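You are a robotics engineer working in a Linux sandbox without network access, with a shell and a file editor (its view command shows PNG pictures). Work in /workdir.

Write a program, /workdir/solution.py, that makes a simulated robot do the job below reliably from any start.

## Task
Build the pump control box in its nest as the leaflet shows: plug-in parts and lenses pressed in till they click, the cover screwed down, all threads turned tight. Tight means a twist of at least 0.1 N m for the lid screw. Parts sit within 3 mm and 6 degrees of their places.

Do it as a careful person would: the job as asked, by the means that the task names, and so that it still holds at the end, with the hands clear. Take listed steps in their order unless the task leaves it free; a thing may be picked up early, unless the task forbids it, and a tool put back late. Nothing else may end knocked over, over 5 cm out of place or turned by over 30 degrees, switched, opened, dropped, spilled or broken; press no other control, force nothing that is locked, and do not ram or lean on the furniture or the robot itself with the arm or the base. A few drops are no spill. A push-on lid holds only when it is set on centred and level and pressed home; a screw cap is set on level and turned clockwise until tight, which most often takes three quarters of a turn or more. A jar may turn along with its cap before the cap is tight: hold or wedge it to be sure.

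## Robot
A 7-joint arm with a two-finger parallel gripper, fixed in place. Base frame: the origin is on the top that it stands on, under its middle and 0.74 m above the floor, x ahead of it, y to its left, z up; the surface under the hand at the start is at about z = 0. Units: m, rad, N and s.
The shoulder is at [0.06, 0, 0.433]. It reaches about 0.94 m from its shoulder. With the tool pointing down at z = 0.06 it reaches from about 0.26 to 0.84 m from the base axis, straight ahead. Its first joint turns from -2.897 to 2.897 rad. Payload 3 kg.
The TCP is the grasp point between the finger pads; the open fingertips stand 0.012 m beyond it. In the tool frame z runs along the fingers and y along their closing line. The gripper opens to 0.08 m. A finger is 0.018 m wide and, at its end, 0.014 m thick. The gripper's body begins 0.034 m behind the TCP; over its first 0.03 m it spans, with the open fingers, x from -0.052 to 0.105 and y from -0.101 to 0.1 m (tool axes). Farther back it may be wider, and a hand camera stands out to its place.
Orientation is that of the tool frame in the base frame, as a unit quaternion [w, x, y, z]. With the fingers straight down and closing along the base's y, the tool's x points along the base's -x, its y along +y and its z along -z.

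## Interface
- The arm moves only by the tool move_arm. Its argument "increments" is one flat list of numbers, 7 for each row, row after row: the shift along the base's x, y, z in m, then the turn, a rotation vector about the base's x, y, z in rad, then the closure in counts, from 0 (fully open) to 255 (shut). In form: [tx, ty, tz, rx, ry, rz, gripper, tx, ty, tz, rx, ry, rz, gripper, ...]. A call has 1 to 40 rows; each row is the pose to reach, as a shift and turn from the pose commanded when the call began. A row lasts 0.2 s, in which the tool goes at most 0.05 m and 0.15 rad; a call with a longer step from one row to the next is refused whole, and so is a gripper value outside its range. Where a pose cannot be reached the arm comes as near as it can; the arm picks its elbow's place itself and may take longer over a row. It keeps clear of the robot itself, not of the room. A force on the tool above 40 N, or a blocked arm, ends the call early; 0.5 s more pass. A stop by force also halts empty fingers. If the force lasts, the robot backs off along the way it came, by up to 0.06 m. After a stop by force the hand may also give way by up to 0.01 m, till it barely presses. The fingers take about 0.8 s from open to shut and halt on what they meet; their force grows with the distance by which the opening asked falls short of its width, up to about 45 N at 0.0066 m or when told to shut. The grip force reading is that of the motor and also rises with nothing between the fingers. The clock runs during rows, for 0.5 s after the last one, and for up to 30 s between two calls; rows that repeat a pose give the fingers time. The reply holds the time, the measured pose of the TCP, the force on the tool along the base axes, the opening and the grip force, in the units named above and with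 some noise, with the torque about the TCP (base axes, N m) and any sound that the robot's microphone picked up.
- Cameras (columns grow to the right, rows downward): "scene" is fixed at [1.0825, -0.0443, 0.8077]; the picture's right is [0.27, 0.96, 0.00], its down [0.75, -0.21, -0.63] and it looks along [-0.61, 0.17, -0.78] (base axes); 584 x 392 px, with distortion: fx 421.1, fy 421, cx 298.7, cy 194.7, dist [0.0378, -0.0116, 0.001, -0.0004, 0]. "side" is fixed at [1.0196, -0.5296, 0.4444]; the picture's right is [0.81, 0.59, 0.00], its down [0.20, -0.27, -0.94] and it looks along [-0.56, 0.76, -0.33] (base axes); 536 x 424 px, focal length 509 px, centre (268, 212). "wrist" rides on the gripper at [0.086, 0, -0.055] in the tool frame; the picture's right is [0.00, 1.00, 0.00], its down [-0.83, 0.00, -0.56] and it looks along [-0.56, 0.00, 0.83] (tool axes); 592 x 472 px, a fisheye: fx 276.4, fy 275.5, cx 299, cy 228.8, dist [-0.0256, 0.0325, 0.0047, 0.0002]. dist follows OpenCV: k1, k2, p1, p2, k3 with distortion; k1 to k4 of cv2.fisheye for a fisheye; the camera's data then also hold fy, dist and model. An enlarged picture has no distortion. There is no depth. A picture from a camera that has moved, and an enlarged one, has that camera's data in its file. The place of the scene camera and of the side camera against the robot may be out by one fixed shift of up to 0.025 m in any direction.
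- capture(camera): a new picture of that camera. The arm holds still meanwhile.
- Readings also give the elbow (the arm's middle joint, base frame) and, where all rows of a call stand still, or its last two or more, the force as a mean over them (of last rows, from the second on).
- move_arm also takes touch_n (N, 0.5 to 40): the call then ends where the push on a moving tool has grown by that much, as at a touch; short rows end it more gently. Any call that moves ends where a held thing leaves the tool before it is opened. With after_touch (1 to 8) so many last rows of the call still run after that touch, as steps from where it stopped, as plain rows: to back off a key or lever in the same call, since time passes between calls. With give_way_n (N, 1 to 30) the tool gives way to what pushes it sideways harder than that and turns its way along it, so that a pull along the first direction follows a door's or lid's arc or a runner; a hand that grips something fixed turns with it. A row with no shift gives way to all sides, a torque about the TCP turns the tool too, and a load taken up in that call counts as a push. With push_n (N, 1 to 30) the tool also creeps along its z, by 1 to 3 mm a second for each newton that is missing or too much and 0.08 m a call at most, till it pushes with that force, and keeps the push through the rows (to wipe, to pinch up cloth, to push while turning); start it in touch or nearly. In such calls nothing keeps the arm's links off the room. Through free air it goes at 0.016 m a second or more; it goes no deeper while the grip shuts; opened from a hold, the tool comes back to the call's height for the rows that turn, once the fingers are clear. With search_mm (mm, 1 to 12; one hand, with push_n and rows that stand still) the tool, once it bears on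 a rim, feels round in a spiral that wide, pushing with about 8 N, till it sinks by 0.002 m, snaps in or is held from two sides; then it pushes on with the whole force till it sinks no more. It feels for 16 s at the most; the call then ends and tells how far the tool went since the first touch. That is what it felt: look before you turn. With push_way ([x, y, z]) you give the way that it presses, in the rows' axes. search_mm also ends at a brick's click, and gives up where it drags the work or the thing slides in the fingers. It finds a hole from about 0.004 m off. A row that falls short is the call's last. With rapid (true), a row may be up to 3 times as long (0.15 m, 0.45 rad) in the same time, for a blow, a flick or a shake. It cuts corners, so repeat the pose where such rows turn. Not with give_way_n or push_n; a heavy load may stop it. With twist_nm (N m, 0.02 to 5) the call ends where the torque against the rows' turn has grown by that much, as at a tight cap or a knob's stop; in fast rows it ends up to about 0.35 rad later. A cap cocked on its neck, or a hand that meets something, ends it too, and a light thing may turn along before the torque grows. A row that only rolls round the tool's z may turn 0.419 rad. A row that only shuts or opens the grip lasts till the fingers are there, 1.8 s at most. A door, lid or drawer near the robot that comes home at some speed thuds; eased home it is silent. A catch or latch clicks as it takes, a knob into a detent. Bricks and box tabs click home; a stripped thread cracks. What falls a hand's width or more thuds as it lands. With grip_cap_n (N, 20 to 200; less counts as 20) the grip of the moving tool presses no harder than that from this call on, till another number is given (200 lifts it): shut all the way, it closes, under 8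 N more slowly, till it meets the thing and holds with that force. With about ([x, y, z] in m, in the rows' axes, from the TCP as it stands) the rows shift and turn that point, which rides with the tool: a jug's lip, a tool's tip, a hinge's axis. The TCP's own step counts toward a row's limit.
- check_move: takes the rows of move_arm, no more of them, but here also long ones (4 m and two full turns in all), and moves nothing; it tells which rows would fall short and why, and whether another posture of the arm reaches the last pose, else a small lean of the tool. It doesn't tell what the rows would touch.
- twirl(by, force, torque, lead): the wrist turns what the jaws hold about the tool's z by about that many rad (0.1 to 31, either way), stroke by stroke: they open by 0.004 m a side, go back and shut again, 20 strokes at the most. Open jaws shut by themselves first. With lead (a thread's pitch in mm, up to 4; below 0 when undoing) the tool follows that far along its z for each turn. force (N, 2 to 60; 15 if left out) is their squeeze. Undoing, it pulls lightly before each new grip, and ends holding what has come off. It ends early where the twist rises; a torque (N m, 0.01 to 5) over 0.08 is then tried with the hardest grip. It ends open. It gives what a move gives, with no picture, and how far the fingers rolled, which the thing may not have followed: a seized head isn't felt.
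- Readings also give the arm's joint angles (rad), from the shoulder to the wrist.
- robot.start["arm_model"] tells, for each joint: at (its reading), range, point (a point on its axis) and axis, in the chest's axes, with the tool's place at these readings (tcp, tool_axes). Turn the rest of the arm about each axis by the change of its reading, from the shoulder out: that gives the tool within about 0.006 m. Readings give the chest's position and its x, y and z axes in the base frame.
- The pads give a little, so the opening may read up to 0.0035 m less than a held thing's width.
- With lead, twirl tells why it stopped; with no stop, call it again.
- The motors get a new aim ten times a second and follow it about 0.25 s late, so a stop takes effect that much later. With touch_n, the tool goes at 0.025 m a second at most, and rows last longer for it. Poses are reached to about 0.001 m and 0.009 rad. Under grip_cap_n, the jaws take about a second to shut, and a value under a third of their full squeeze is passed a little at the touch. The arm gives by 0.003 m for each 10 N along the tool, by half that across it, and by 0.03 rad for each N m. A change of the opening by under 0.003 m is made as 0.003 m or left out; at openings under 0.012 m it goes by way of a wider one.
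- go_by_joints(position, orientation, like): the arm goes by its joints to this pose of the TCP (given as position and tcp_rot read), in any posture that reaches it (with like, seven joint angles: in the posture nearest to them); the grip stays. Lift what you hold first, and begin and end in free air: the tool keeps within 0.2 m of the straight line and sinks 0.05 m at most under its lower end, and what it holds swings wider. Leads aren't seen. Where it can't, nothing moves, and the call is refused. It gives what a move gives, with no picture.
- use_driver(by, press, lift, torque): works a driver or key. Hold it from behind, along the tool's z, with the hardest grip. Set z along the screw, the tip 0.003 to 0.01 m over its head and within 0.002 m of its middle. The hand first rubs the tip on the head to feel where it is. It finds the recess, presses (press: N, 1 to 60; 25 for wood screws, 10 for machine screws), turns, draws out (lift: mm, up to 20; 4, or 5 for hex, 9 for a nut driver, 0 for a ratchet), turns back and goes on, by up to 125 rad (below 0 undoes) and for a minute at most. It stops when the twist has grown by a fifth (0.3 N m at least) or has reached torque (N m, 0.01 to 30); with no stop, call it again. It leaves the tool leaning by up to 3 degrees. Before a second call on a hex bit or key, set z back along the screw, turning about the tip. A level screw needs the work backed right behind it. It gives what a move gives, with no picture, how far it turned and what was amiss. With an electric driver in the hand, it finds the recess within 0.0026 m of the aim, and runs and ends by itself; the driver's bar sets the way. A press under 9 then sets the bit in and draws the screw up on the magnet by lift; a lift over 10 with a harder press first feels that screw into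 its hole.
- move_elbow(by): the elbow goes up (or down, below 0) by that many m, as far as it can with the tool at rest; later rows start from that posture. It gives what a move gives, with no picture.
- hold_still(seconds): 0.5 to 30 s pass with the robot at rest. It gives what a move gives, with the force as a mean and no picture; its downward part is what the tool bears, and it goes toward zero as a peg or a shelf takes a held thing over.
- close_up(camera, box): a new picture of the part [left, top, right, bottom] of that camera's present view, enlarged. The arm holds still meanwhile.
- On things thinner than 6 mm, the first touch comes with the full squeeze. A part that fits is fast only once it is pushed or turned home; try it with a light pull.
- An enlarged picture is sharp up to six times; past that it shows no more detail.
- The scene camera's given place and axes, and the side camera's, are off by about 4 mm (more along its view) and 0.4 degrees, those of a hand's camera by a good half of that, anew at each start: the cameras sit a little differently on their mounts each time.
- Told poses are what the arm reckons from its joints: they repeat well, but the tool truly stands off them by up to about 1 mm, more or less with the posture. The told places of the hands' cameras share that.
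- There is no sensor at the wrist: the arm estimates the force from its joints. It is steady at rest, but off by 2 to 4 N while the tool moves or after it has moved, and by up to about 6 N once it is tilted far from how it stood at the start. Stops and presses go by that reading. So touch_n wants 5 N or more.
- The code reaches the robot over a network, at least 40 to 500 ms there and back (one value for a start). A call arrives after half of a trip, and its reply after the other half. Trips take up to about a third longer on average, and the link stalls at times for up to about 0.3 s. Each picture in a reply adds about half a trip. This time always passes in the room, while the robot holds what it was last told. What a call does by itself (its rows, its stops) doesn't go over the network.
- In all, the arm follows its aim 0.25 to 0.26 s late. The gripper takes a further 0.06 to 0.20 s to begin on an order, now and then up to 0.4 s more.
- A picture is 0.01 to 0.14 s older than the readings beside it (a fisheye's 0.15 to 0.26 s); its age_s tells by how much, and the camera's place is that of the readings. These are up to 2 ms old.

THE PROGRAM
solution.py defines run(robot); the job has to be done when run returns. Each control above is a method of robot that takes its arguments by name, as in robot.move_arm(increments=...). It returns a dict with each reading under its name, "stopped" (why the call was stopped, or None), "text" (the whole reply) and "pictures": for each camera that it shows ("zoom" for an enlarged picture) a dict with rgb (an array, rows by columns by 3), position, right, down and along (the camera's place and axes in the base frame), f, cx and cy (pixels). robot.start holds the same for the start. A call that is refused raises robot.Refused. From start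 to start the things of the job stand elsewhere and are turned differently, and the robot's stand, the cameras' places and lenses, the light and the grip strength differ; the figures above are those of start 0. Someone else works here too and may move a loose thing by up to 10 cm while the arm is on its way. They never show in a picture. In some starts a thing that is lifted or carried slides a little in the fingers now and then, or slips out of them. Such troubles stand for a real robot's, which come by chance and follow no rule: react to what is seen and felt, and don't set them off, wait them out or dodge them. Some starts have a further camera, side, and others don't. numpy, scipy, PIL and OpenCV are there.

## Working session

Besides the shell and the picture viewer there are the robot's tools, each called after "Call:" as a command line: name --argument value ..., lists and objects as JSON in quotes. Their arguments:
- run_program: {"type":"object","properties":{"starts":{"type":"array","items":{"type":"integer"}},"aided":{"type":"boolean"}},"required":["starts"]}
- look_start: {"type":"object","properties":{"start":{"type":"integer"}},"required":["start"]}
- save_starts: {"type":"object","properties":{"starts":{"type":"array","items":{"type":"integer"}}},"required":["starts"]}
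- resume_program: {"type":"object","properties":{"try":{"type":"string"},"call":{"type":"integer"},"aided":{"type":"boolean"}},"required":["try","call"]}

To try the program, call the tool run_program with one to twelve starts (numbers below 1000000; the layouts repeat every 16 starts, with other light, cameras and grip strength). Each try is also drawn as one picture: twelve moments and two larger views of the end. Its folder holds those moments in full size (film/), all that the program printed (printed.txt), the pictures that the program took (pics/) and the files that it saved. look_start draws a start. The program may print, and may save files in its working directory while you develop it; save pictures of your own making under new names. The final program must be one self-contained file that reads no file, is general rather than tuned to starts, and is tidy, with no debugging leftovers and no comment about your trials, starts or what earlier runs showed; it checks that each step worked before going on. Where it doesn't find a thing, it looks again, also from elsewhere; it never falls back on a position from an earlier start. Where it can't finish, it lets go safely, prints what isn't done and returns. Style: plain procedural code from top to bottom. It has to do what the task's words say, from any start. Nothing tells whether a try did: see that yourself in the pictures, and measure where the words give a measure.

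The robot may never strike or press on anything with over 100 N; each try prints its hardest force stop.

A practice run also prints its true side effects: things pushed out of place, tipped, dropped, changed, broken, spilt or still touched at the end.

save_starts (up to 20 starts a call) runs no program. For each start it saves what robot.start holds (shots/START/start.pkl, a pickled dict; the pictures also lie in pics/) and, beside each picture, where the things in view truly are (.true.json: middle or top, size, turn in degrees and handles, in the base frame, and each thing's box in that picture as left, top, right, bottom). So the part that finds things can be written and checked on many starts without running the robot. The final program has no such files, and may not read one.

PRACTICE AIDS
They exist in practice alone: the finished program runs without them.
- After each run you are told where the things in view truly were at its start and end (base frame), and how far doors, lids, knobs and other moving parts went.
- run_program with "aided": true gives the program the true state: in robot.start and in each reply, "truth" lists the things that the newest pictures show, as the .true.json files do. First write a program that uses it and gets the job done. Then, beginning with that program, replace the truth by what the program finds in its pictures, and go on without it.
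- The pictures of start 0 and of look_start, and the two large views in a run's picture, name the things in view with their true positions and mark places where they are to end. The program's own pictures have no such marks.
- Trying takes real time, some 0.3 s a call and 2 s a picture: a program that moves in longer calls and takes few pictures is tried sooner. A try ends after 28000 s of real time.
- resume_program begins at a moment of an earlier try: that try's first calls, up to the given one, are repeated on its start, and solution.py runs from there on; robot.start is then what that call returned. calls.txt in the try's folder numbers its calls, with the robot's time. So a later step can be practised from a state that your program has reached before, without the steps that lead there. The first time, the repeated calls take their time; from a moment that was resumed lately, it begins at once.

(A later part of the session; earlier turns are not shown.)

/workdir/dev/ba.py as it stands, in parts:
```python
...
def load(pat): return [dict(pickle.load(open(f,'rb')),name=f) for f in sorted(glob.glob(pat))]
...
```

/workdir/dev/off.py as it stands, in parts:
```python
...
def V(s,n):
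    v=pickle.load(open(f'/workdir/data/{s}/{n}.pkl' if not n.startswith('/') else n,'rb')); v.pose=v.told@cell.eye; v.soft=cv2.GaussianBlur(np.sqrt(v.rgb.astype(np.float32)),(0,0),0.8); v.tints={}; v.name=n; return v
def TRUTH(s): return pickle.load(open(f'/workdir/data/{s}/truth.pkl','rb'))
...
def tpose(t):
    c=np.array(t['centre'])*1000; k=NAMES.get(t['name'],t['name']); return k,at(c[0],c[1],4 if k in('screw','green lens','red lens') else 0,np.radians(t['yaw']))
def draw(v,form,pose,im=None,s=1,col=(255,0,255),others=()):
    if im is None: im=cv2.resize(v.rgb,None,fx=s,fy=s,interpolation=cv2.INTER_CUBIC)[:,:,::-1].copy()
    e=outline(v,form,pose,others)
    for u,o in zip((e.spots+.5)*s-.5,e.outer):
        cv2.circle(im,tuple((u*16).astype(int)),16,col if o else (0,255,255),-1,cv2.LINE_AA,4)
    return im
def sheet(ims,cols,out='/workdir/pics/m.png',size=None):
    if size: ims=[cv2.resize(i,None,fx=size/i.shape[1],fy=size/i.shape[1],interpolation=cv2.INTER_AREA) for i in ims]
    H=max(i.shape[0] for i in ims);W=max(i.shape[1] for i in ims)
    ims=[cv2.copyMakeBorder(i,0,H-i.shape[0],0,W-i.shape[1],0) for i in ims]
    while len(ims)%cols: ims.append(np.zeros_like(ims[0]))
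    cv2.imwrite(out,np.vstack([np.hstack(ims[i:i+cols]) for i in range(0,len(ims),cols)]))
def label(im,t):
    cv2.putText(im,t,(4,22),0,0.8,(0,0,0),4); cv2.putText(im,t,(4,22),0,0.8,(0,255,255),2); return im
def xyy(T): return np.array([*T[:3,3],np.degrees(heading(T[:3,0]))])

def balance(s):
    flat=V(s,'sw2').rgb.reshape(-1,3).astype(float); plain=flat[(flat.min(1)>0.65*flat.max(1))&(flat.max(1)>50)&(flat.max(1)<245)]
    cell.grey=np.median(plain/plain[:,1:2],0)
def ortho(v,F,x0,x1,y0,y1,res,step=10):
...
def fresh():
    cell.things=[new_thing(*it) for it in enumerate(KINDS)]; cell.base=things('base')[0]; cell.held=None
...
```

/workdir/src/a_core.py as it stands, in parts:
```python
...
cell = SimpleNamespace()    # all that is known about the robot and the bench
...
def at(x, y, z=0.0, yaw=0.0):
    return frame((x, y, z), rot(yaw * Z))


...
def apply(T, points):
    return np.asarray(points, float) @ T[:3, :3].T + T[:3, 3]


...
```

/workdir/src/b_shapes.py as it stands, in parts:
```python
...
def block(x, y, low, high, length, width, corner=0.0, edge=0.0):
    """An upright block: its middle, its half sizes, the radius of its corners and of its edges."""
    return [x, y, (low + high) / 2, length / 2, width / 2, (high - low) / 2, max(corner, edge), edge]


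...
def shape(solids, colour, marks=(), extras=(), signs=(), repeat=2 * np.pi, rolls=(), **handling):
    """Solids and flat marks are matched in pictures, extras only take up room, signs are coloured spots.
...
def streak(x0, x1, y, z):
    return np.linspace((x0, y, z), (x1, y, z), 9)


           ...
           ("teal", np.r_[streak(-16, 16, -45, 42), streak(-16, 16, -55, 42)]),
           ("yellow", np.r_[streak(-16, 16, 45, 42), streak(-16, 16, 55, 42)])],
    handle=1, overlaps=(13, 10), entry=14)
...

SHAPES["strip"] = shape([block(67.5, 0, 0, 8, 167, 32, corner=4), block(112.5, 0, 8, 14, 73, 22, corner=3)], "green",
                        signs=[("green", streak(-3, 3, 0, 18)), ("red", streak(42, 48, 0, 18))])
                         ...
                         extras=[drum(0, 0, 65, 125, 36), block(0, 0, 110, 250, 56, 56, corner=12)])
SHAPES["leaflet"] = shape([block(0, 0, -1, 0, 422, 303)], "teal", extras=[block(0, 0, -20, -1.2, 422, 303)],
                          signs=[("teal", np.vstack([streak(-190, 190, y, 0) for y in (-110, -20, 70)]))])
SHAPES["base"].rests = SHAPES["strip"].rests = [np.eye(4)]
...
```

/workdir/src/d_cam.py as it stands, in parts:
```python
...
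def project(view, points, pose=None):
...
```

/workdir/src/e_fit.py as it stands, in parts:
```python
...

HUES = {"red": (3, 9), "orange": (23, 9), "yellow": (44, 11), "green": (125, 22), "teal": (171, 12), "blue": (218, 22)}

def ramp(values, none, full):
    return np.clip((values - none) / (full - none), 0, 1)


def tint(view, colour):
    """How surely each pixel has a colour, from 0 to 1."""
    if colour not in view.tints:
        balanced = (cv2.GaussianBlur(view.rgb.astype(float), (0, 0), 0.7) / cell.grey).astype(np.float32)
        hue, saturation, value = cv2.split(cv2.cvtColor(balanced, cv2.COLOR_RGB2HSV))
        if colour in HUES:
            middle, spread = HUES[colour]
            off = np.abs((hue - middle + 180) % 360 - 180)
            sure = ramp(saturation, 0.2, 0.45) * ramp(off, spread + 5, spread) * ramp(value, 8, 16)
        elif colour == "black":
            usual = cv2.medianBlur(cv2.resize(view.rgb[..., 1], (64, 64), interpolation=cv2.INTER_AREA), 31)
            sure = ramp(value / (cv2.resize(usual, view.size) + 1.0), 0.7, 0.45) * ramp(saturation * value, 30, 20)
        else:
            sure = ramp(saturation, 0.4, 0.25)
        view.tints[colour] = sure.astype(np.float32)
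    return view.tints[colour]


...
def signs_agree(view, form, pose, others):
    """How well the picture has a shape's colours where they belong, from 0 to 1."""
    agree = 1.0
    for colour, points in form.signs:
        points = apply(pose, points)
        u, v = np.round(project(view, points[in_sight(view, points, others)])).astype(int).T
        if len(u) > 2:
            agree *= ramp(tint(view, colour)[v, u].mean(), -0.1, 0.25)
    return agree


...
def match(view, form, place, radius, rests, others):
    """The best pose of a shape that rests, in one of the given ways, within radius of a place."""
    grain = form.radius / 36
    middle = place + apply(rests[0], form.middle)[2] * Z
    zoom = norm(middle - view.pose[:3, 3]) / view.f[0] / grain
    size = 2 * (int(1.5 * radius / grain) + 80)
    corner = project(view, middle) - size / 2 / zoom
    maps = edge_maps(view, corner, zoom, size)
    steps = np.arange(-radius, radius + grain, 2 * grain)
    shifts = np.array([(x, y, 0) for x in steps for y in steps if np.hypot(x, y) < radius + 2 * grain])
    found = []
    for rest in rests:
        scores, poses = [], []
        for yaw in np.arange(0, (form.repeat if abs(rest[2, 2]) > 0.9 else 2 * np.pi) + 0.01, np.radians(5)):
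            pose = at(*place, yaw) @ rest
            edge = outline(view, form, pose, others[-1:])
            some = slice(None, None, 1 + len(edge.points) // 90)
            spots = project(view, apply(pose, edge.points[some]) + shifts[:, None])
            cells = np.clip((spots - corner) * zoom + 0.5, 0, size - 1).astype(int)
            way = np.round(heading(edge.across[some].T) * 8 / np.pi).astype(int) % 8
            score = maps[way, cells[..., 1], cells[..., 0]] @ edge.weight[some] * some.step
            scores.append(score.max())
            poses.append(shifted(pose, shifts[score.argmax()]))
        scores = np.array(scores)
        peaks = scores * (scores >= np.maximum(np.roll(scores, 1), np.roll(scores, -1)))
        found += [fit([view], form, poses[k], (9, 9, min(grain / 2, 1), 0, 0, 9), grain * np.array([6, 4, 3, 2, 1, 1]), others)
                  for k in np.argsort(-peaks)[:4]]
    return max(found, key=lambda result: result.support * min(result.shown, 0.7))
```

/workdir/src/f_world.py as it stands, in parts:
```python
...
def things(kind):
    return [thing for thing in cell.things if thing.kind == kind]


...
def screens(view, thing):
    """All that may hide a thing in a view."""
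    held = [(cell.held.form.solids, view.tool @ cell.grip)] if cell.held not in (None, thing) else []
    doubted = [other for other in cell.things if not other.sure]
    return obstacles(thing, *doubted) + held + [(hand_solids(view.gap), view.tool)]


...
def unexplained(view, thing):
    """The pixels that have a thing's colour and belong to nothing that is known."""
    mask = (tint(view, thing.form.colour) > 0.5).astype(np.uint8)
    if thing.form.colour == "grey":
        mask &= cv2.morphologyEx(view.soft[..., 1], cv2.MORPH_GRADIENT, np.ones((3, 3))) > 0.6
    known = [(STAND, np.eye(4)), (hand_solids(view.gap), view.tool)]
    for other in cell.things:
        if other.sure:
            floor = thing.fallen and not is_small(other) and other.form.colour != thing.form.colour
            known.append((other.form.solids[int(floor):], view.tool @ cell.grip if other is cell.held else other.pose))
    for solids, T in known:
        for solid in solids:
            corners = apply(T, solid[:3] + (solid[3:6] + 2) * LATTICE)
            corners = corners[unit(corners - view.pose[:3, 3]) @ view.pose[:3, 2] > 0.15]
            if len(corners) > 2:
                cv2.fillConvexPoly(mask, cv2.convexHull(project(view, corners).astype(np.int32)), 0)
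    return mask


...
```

```bash
cd /workdir; cat > dev/t8.py <<'E'
exec(open('/workdir/dev/off.py').read())
EY=pickle.load(open('/workdir/dev/eyes.pkl','rb')); ims=[]
for s in (0,2,4,9,12,13):
    B,T=TRUTH(s); cell.eye=EY[s][0]; balance(s); fresh()
    cell.base.pose,cell.base.sure=EY[s][1],True
    P=[tpose(q)[1] for q in T if tpose(q)[0]=='cover'][0]; t=things('cover')[0]; f=t.form
    v=V(s,'st0'); o=screens(v,t); r=fit([v],f,P,(4,4,.5,0,0,4),(4,3,2,1,.6),o)
    vals=[]
    for c,p in f.signs:
        u,w=np.round(project(v,apply(r.pose,p))).astype(int).T; vals.append(tint(v,c)[w,u].mean())
    hsv=cv2.cvtColor((v.rgb/cell.grey).astype(np.float32),cv2.COLOR_RGB2HSV)[w,u]
    print(s,xyy(P),'%.2f %.2f'%(r.support,r.shown),np.array(vals),np.median(hsv,0))
    c=project(v,P[:3,3]).astype(int); im=draw(v,f,r.pose,s=2,others=o); ims.append(im[max(0,2*c[1]-230):2*c[1]+230,2*c[0]-230:2*c[0]+230])
sheet(ims,3)
E
python3 dev/t8.py
```

```text
0 [-39. 327.   0.  10.] 0.44 1.00 [1.   1.   0.11] [ 58.39   0.59 162.46]
2 [  8. 404.   0.  12.] 0.28 1.00 [1.   1.   0.02] [ 62.98   0.57 189.77]
4 [-33. 328.   0. -39.] 0.24 1.00 [1. 1. 0.] [ 61.91   0.54 176.5 ]
9 [-12. 269.   0.   7.] 0.61 0.86 [1.   1.   0.35] [69.82  0.56 98.  ]
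12 [ -9. 318.   0.  12.] 0.57 1.00 [1.   1.   0.19] [ 58.03   0.6  202.71]
13 [-39. 303.   0.  26.] 0.20 0.98 [1. 1. 0.] [ 62.74   0.58 193.5 ]
```

View /workdir/pics/m.png

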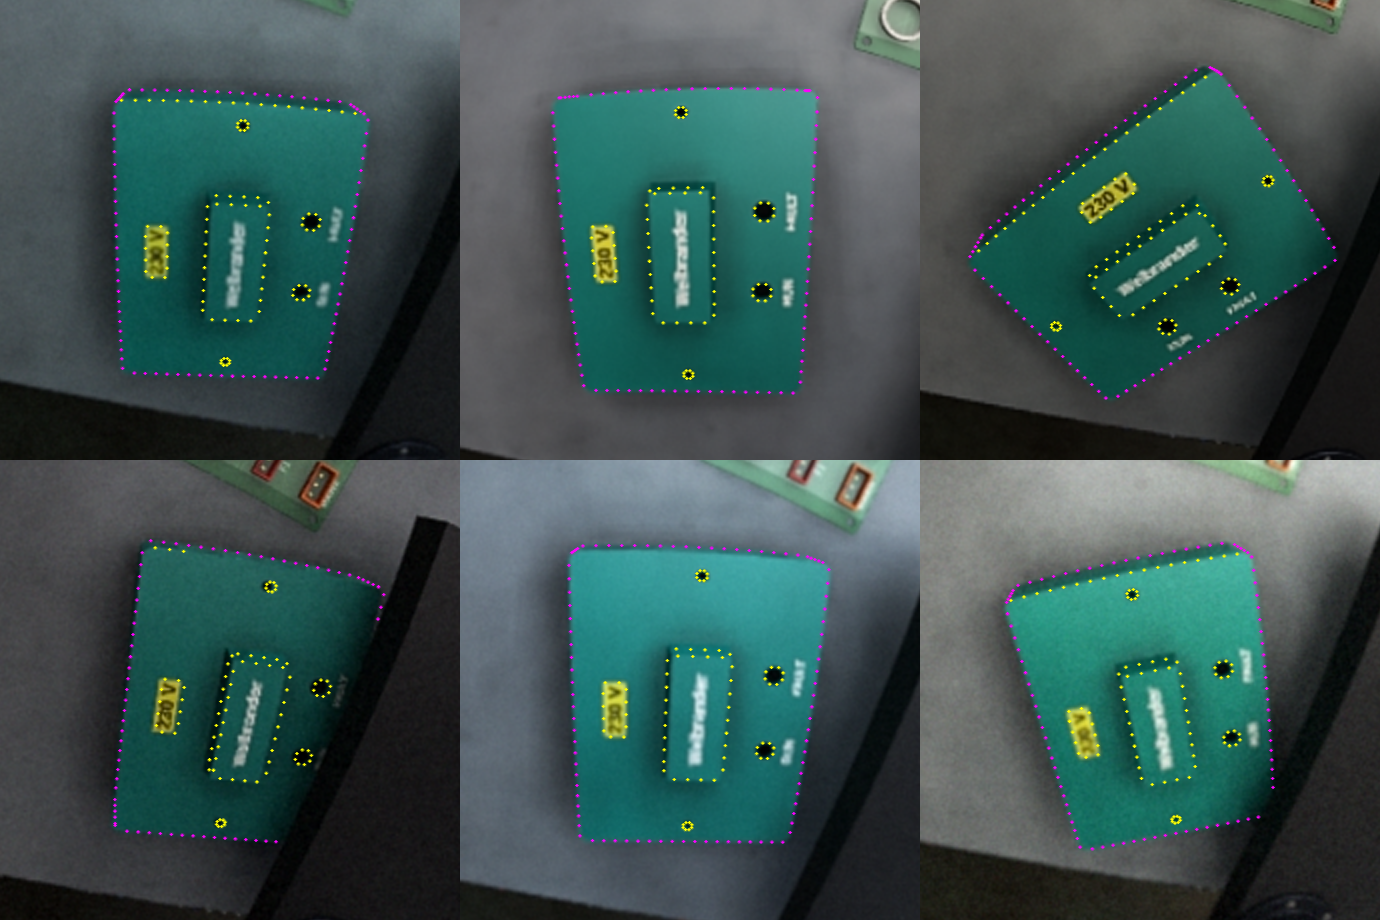

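```bash
cd /workdir; sed -i 's/("yellow", np.r_\[streak(-16, 16, 45, 42)/("lemon", np.r_[streak(-16, 16, 45, 42)/' src/b_shapes.py
python3 - <<'E'
p='/workdir/src/e_fit.py'; s=open(p).read()
s=s.replace('''HUES = {"red": (3, 9), "orange": (23, 9), "yellow": (44, 11), "green": (125, 22), "teal": (171, 12), "blue": (218, 22)}''','''HUES = {"red": (3, 9), "orange": (23, 9), "yellow": (44, 11), "lemon": (62, 22), "green": (125, 22), "teal": (171, 12),
        "blue": (218, 22)}''')
open(p,'w').write(s)
E
cat > dev/t8.py <<'E'
exec(open('/workdir/dev/off.py').read())
EY=pickle.load(open('/workdir/dev/eyes.pkl','rb')); ims=[]
for s in range(16):
    B,T=TRUTH(s); cell.eye=EY[s][0]; balance(s); fresh()
    cell.base.pose,cell.base.sure=EY[s][1],True
    t=things('leaflet')[0]; f=t.form
    v=V(s,'st3'); o=screens(v,t); t0=time.time(); r=match(v,f,apply(B,[0,270,0]),150,f.rests,o)
    im=draw(v,f,r.pose,s=1,others=o); ims.append(label(im,'%d %.2f %.2f'%(s,r.support,r.shown)+str(xyy(inv(B)@r.pose)[[0,1,3]].round())))
sheet(ims,4,size=480)
E
python3 dev/t8.py
```

```text
(no output)
```

View /workdir/pics/m.png

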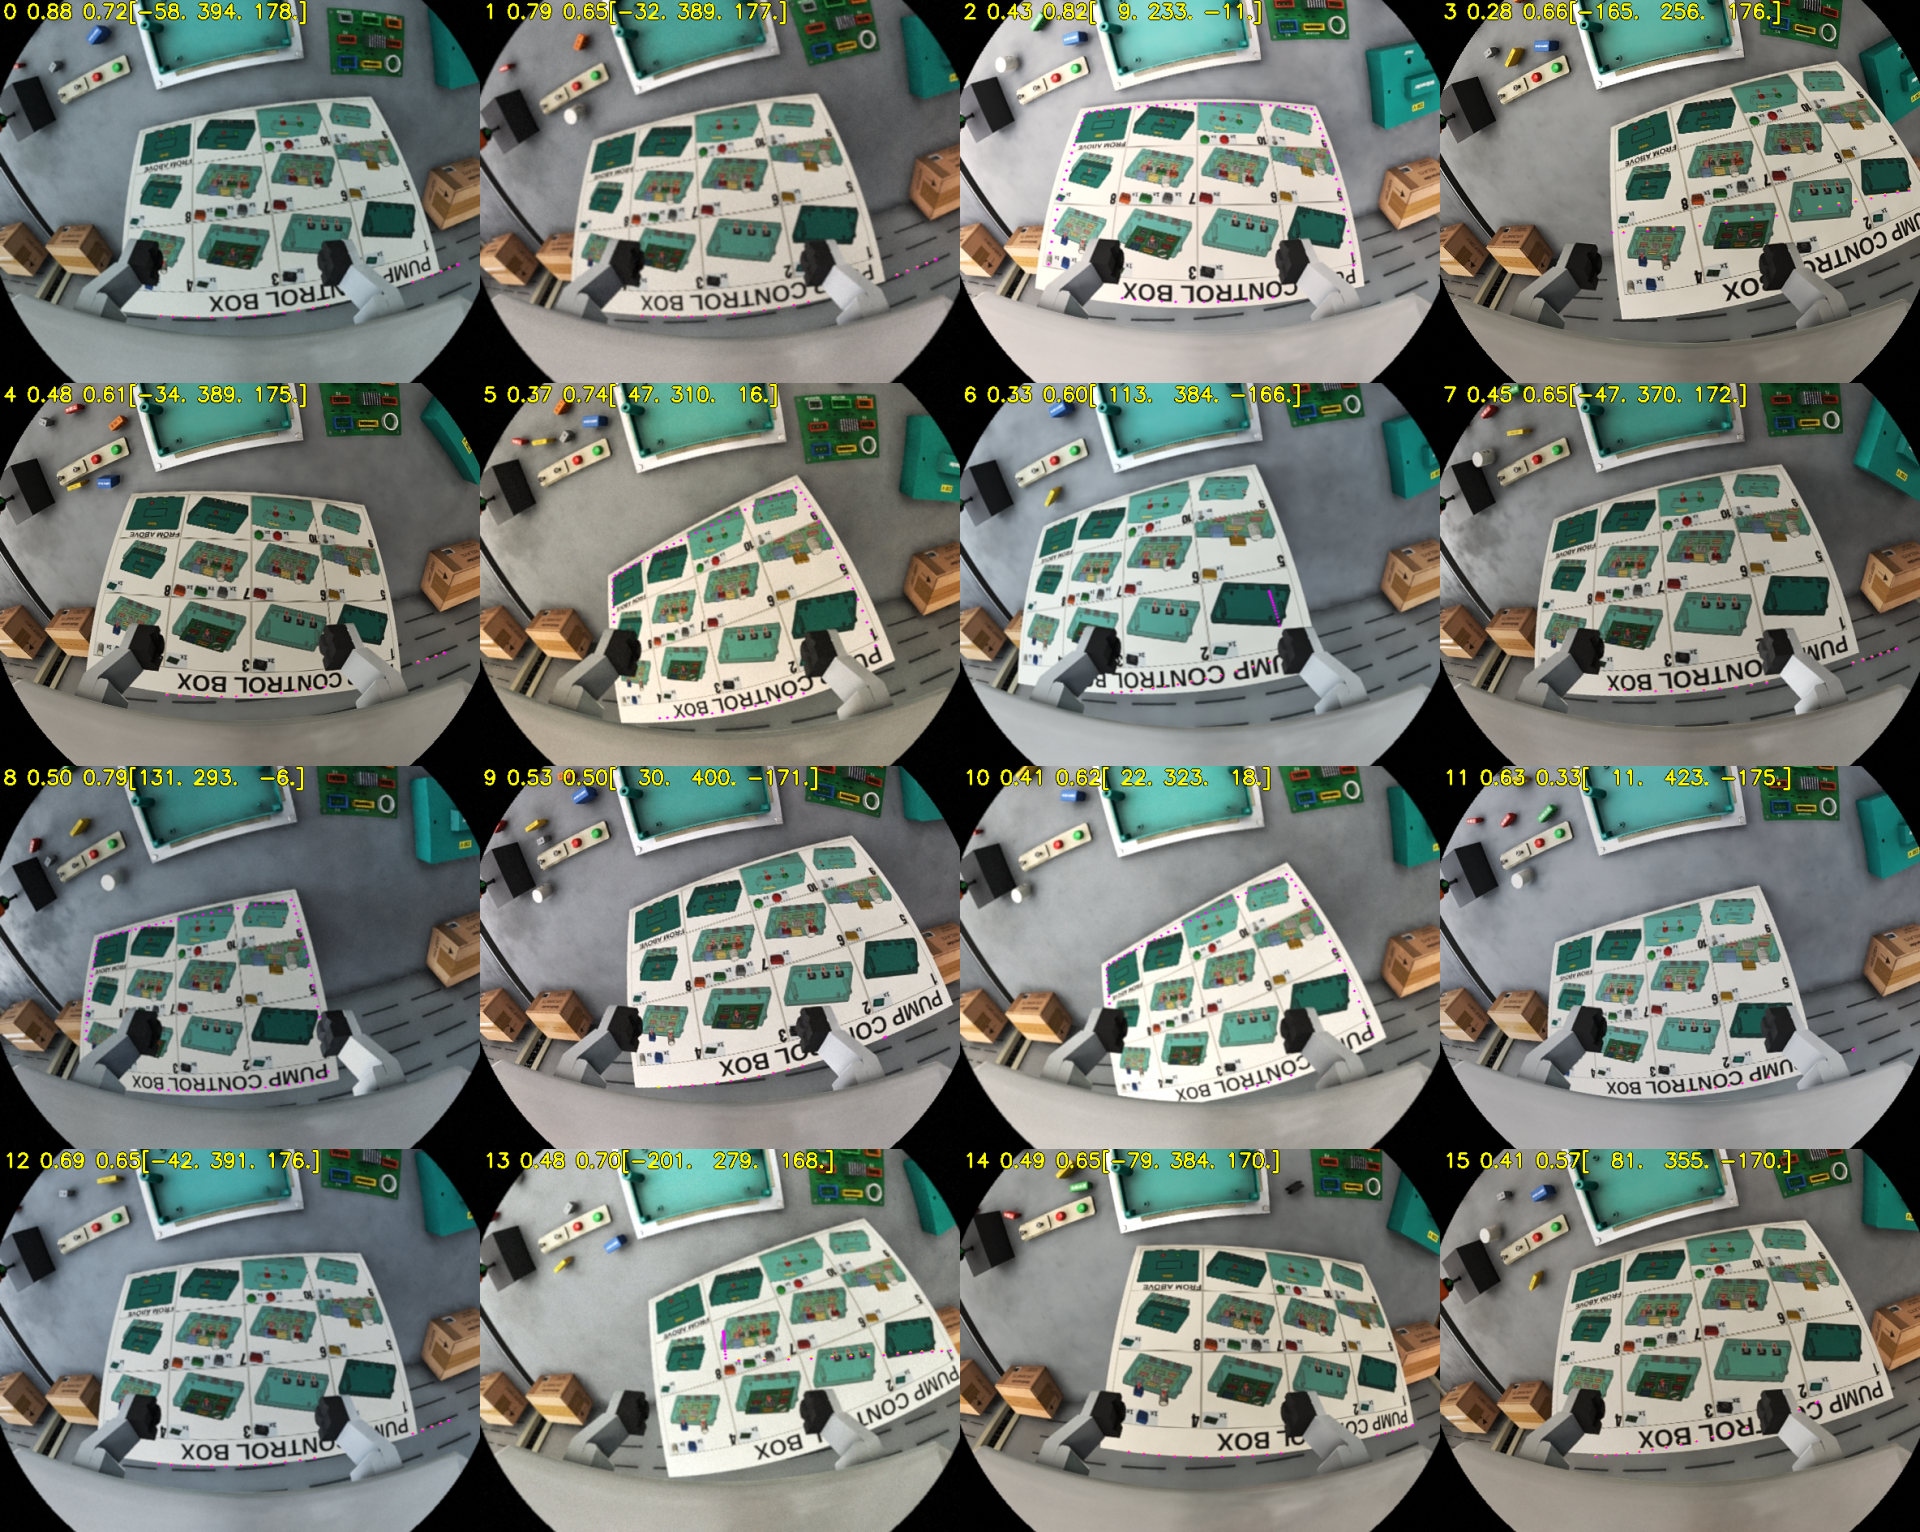

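```bash
cd /workdir; python3 - <<'E'
p='/workdir/src/b_shapes.py'; s=open(p).read()
s=s.replace('''shape([block(0, 0, -1, 0, 422, 303)], "teal", extras=[block(0, 0, -20, -1.2, 422, 303)],
''','''shape([block(0, 0, 0, 0, 422, 303)], "teal",
''')
open(p,'w').write(s)
E
python3 dev/t8.py
```

```text
(no output)
```

View /workdir/pics/m.png

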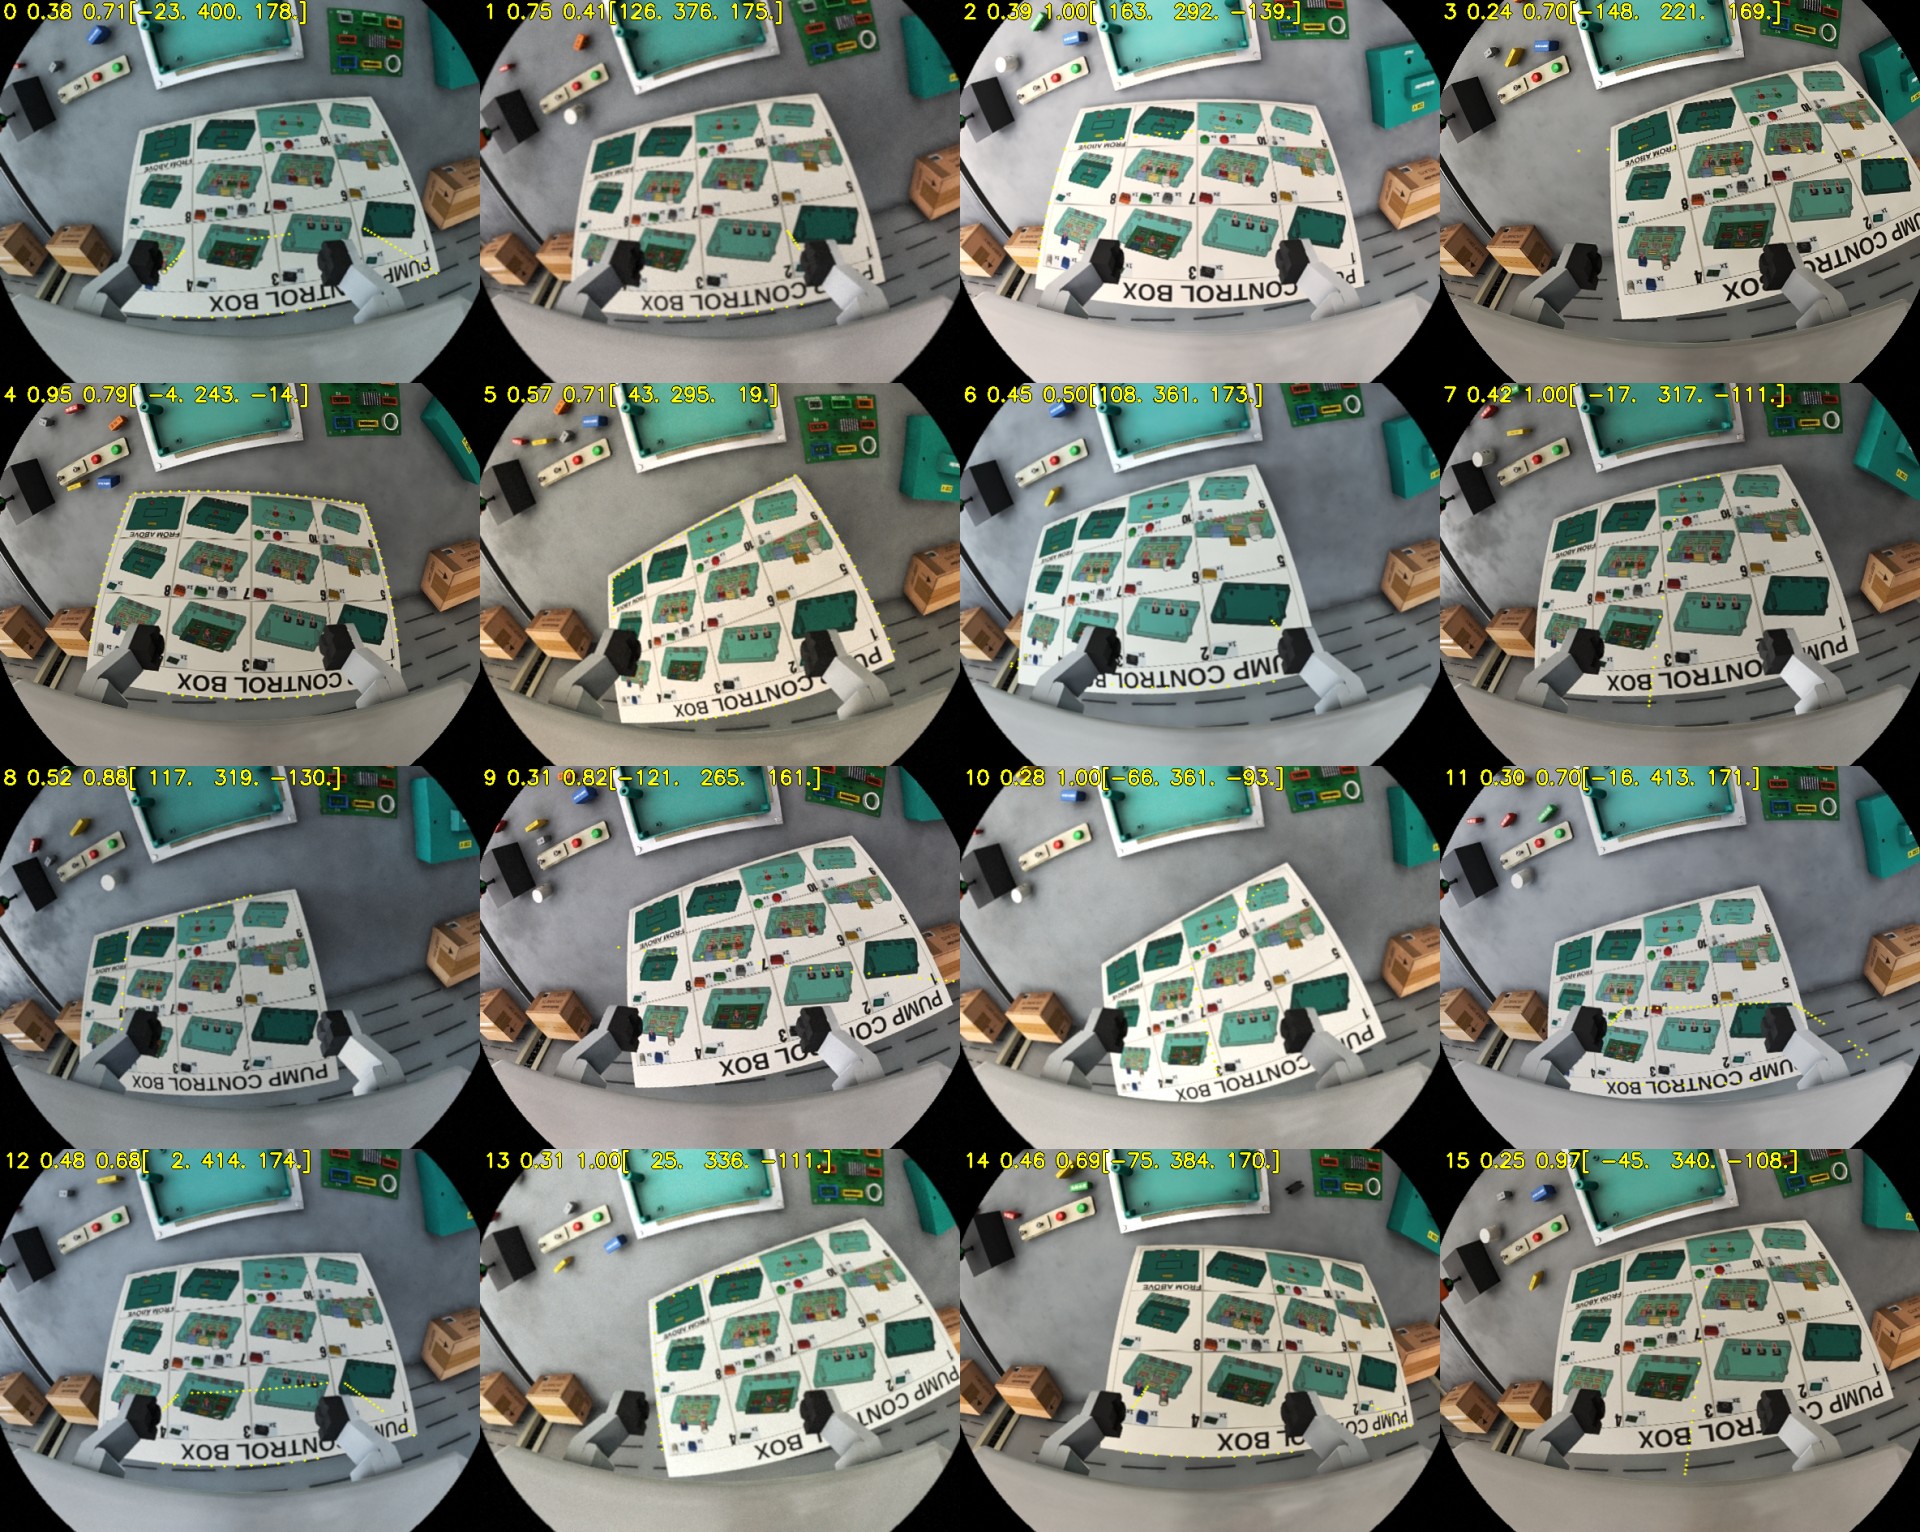

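```bash
cd /workdir; cat > dev/t9.py <<'E'
exec(open('/workdir/dev/off.py').read())
EY=pickle.load(open('/workdir/dev/eyes.pkl','rb')); ims=[]
for s in [4]:
    B,T=TRUTH(s); cell.eye=EY[s][0]; balance(s); fresh()
    t=things('leaflet')[0]; f=t.form
    v=V(s,'st3'); o=screens(v,t); r=match(v,f,apply(B,[0,270,0]),150,f.rests,o)
    cv2.imwrite('/workdir/pics/m.png',ortho(V(s,'leaf'),r.pose,-230,230,-170,170,0.45,20))
E
python3 dev/t9.py
```

```text
(no output)
```

View /workdir/pics/m.png

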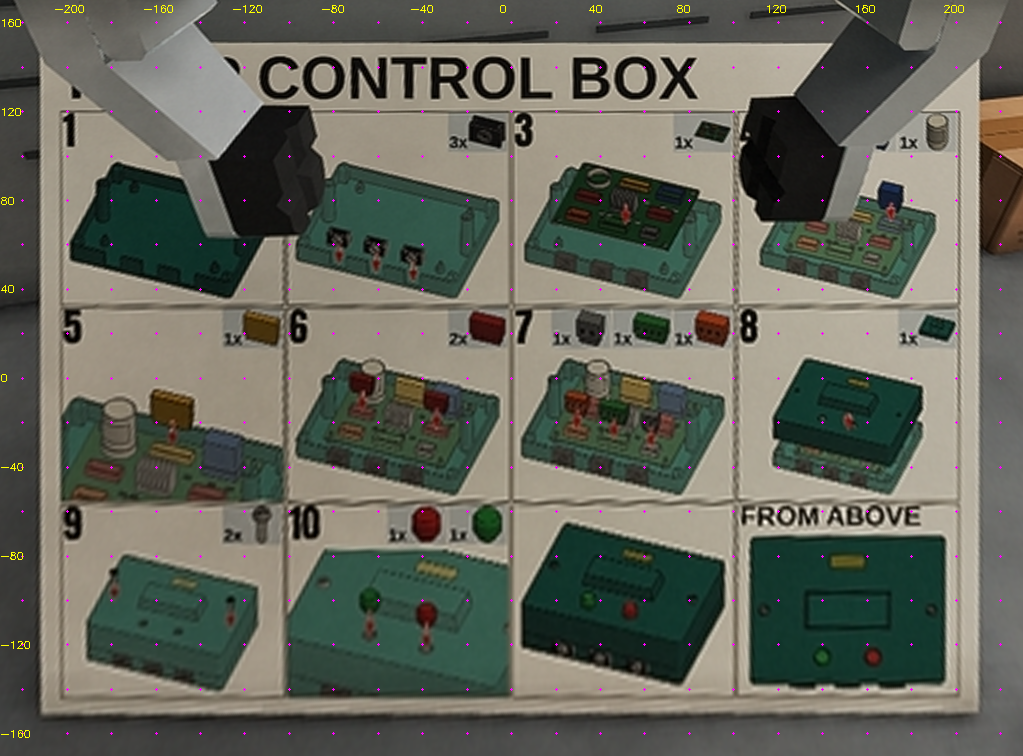

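```bash
cd /workdir; python3 - <<'E'
p='/workdir/src/b_shapes.py'; s=open(p).read()
s=s.replace('''signs=[("teal", np.vstack([streak(-190, 190, y, 0) for y in (-110, -20, 70)]))])''','''signs=[("teal", np.r_[streak(-185, -20, 75, 0), streak(130, 175, -22, 0)]),
                                 ("teal", np.r_[streak(-180, 190, -92, 0), streak(-160, 190, -125, 0)]),
                                 ("grey", np.vstack([streak(-200, 200, y, 0) for y in (-147, -60, 31, 135)]))])''')
open(p,'w').write(s)
p='/workdir/src/e_fit.py'; s=open(p).read()
s=s.replace('''            scores.append(score.max())
''','''            for colour, points in form.signs:
                spots = project(view, apply(pose, points[::1 + len(points) // 40]) + shifts[:, None])
                cells = np.clip(spots + 0.5, 0, view.size - 1).astype(int)
                score += 0.4 * tint(view, colour)[cells[..., 1], cells[..., 0]].mean(1)
            scores.append(score.max())
''')
open(p,'w').write(s)
E
sed -i 's/im=draw(v,f,r.pose,s=1,others=o); ims.append(label(im,\(.*\)))$/print(\1,round(time.time()-t0,1))/; s/^sheet.*//' dev/t8.py; python3 dev/t8.py; cat dev/t2.py
```

```text
0 0.96 0.84[-26. 240.  -2.] 0.4
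1 0.55 0.79[ 41. 239.  -3.] 0.4
2 0.70 0.84[  8. 221. -11.] 0.4
3 0.93 0.85[-100.  213.    8.] 0.4
4 0.95 0.79[ -4. 243. -14.] 0.4
5 0.57 0.71[ 43. 295.  19.] 0.4
6 0.64 0.81[105. 218.   3.] 0.4
7 0.97 0.81[ 28. 221.   1.] 0.4
8 0.45 0.74[120. 283.  -3.] 0.4
9 0.96 0.84[-48. 232.   9.] 0.4
10 0.50 0.63[ 19. 309.  21.] 0.4
11 0.59 0.56[ 72. 296.   5.] 0.4
12 0.97 0.82[  0. 237.  -6.] 0.4
13 0.97 0.82[-80. 240.  12.] 0.4
14 0.81 0.84[-98. 230.  -9.] 0.4
15 0.74 0.86[-19. 208.  -3.] 0.4
exec(open('/workdir/dev/off.py').read())
from collections import defaultdict
D=defaultdict(list); EY=pickle.load(open('/workdir/dev/eyes.pkl','rb')); ims=[]
rng=np.random.default_rng(0)
for s in range(16):
    B,T=TRUTH(s); cell.eye=EY[s][0]; balance(s)
    for t in T:
        k,P=tpose(t); f=SHAPES[k]
        fs=glob.glob(f"/workdir/data/{s}/z?_{t['name'].replace(' ','-')}_{t['centre'][0]*1000:.0f}.pkl")
        if k in('board','cover'): fs=['st1' if k=='board' else 'st0']
        if k in ('screw','green lens','red lens'): continue
        for n in fs:
            v=V(s,n); t0=time.time(); seed=P[:3,3]+[*rng.uniform(-6,6,2),0]
            rs=[match(v,f,seed,10 if f.radius<50 else 25,[r]) for r in f.rests]; r=rs[0]
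            e=xyy(inv(P)@r.pose); rep=np.degrees(f.repeat); e[3]=(e[3]+rep/2)%rep-rep/2 if rep else 0
            D[k].append([*e[[0,1,3]],r.support,r.support-max([q.support for q in rs[1:]]+[0]),time.time()-t0])
            if s in(0,2) or abs(e[:2]).max()>2.5 or r.support<.6: ims.append(label(draw(v,f,r.pose),f'{s} '+' '.join('%.2f'%q.support for q in rs)))
for k,a in D.items():
    a=np.array(a); print(k.ljust(12),len(a),'min',a.min(0),'max',a.max(0)[:4],'mean',a.mean(0))
sheet(ims[:30],6,size=330)
```

```bash
cd /workdir; cat > dev/t9.py <<'E'
exec(open('/workdir/dev/off.py').read())
EY=pickle.load(open('/workdir/dev/eyes.pkl','rb')); ims=[]
for s in [1,5,6,8,10,11]:
    B,T=TRUTH(s); cell.eye=EY[s][0]; balance(s); fresh()
    t=things('leaflet')[0]; f=t.form
    v=V(s,'st3'); o=screens(v,t); r=match(v,f,apply(B,[0,270,0]),150,f.rests,o)
    q=fit([v],f,r.pose,(9,9,1,0,0,3),(20,12,8,5,3,2),o); w=fit([v],f,q.pose,(9,9,1,0,0,3),(20,12,8,5,3,2),o)
    print(s,*['%.2f'%a.support+str(xyy(inv(B)@a.pose)) for a in (r,q,w)])
    ims.append(draw(v,f,w.pose,s=1,others=o))
sheet(ims,3)
E
python3 dev/t9.py
```

```text
1 0.55[ 41.31 239.2  131.55  -2.72] 0.60[ 41.52 239.38 131.74  -2.78] 0.60[ 41.62 239.31 131.8   -2.77]
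5 0.57[ 43.27 295.25 132.54  19.11] 0.70[ 41.98 296.43 132.13  18.51] 0.69[ 42.05 296.41 132.15  18.54]
6 0.64[105.28 218.4  132.74   2.71] 0.67[105.43 218.37 132.83   2.63] 0.67[105.42 218.37 132.82   2.62]
8 0.45[120.16 283.3  124.33  -2.76] 0.54[119.58 284.41 122.65  -2.87] 0.54[119.63 284.37 122.65  -2.89]
10 0.50[ 18.56 309.13 130.75  20.79] 0.53[ 18.56 309.43 129.92  20.79] 0.54[ 18.47 309.53 129.93  20.76]
11 0.59[ 72.42 295.68 137.01   4.51] 0.98[ 72.14 295.64 136.38   4.35] 0.98[ 72.14 295.64 136.37   4.35]
```

View /workdir/pics/m.png

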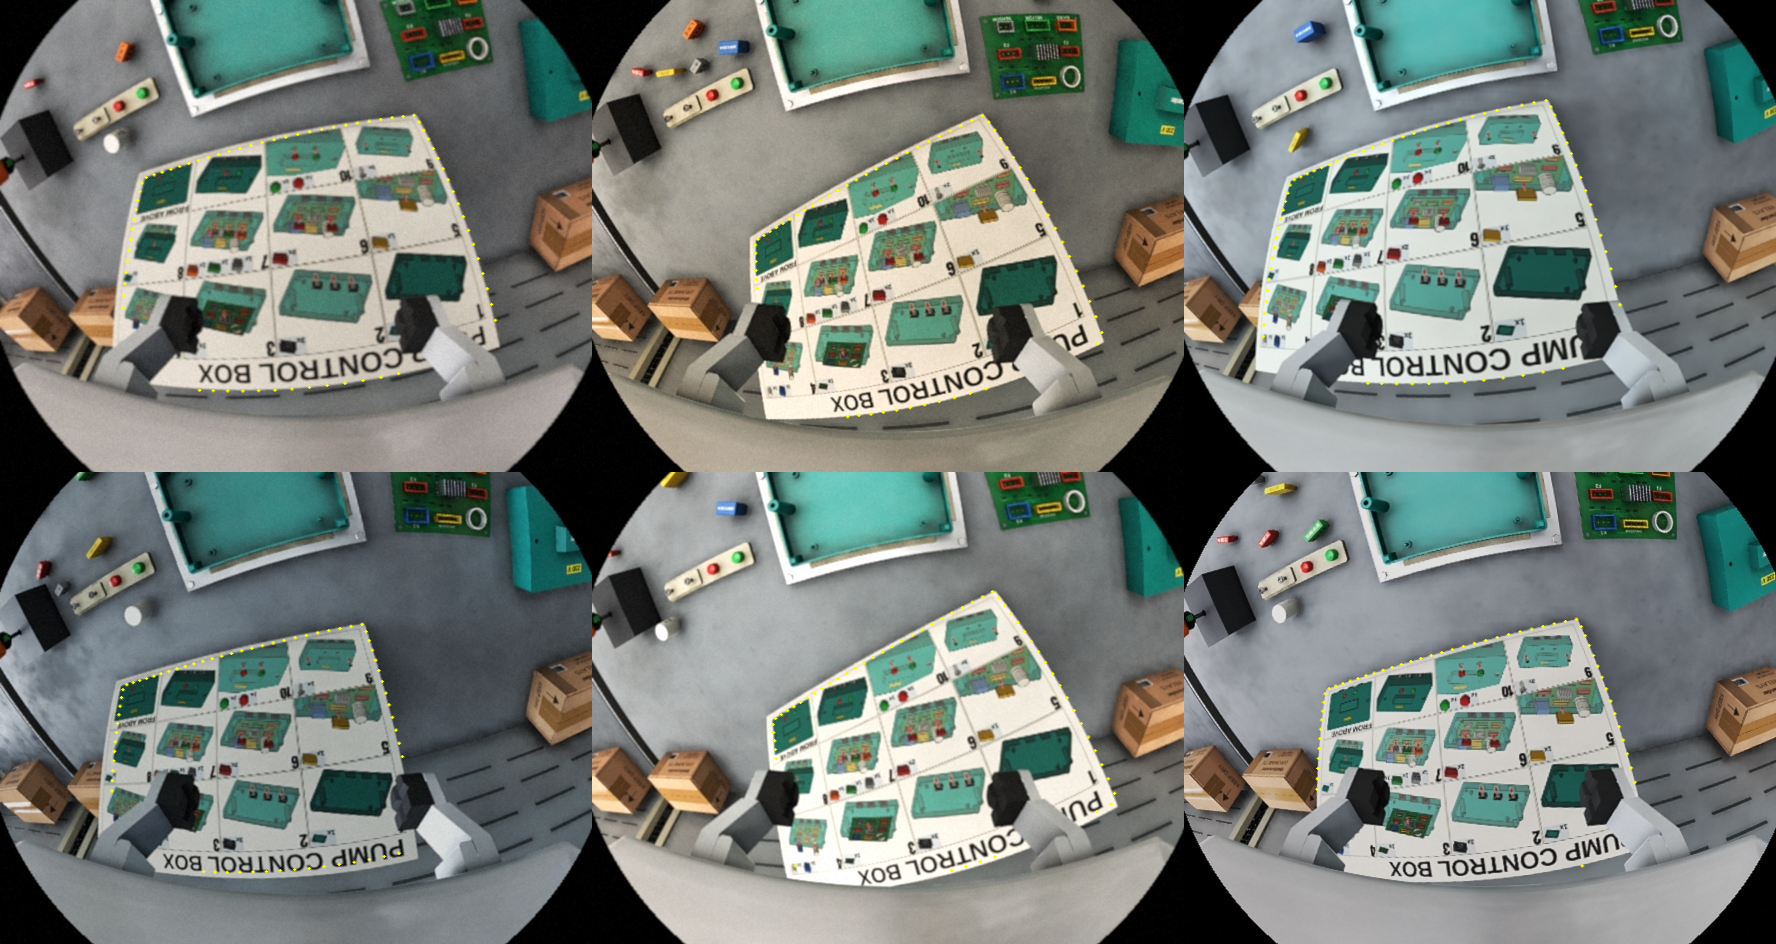

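```bash
cd /workdir; python3 - <<'E'
p='/workdir/src/b_shapes.py'; s=open(p).read()
s=s.replace('''shape([block(0, 0, 0, 0, 422, 303)], "teal",''','''shape([block(0, 0, -1, 0, 422, 303)], "white",''')
s=s.replace('''block(112.5, 0, 8, 14, 73, 22, corner=3)], "green",''','''block(112.5, 0, 8, 14, 73, 22, corner=3)], "white",''')
open(p,'w').write(s)
p='/workdir/src/e_fit.py'; s=open(p).read()
s=s.replace('''        else:
            sure = ramp(saturation, 0.4, 0.25)
''','''        elif colour == "white":
            sure = ramp(value / np.percentile(value, 97), 0.5, 1.0) * ramp(saturation, 0.4, 0.25)
        else:
            sure = ramp(saturation, 0.4, 0.25)
''')
s=s.replace("(9, 9, min(grain / 2, 1), 0, 0, 9)","(9, 9, 0, 0, 0, 9)")
open(p,'w').write(s)
p='/workdir/src/f_world.py'; s=open(p).read()
s=s.replace('''    mask = (tint(view, thing.form.colour) > 0.5).astype(np.uint8)''','''    mask = (tint(view, thing.form.signs[0][0]) > 0.5).astype(np.uint8)''')
open(p,'w').write(s)
E
python3 dev/t8.py | tr '\n' ';'
cat > dev/t9.py <<'E'
exec(open('/workdir/dev/off.py').read())
EY=pickle.load(open('/workdir/dev/eyes.pkl','rb')); ims=[]
for s in [0,2,4,9]:
    B,T=TRUTH(s); cell.eye=EY[s][0]; balance(s); fresh()
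    for n in ('drv5','drv6'):
        v=V(s,n); P=B@at(175,35)
        ims.append(np.vstack([ortho(v,P@at(0,0,z),-40,180,-30,30,0.25,10) for z in (8,)]))
sheet(ims,2)
E
python3 dev/t9.py
```

```text
0 0.96 0.84[-26. 240.  -2.] 0.4;1 0.95 0.78[ 42. 232.  -4.] 0.4;2 0.68 0.84[  8. 221. -11.] 0.4;3 0.92 0.85[-100.  213.    8.] 0.4;4 0.93 0.79[ -4. 243. -14.] 0.4;5 0.97 0.73[ 46. 289.  17.] 0.4;6 0.89 0.82[106. 213.   1.] 0.4;7 0.89 0.81[ 28. 220.   1.] 0.4;8 0.94 0.72[122. 273.  -5.] 0.5;9 0.95 0.84[-48. 232.   9.] 0.4;10 0.91 0.60[ 22. 302.  19.] 0.5;11 0.94 0.60[ 72. 296.   4.] 0.5;12 0.96 0.82[  0. 237.  -6.] 0.5;13 0.97 0.81[-80. 240.  12.] 0.5;14 0.80 0.85[-98. 230.  -9.] 0.5;15 0.74 0.86[-19. 208.  -3.] 0.5;
```

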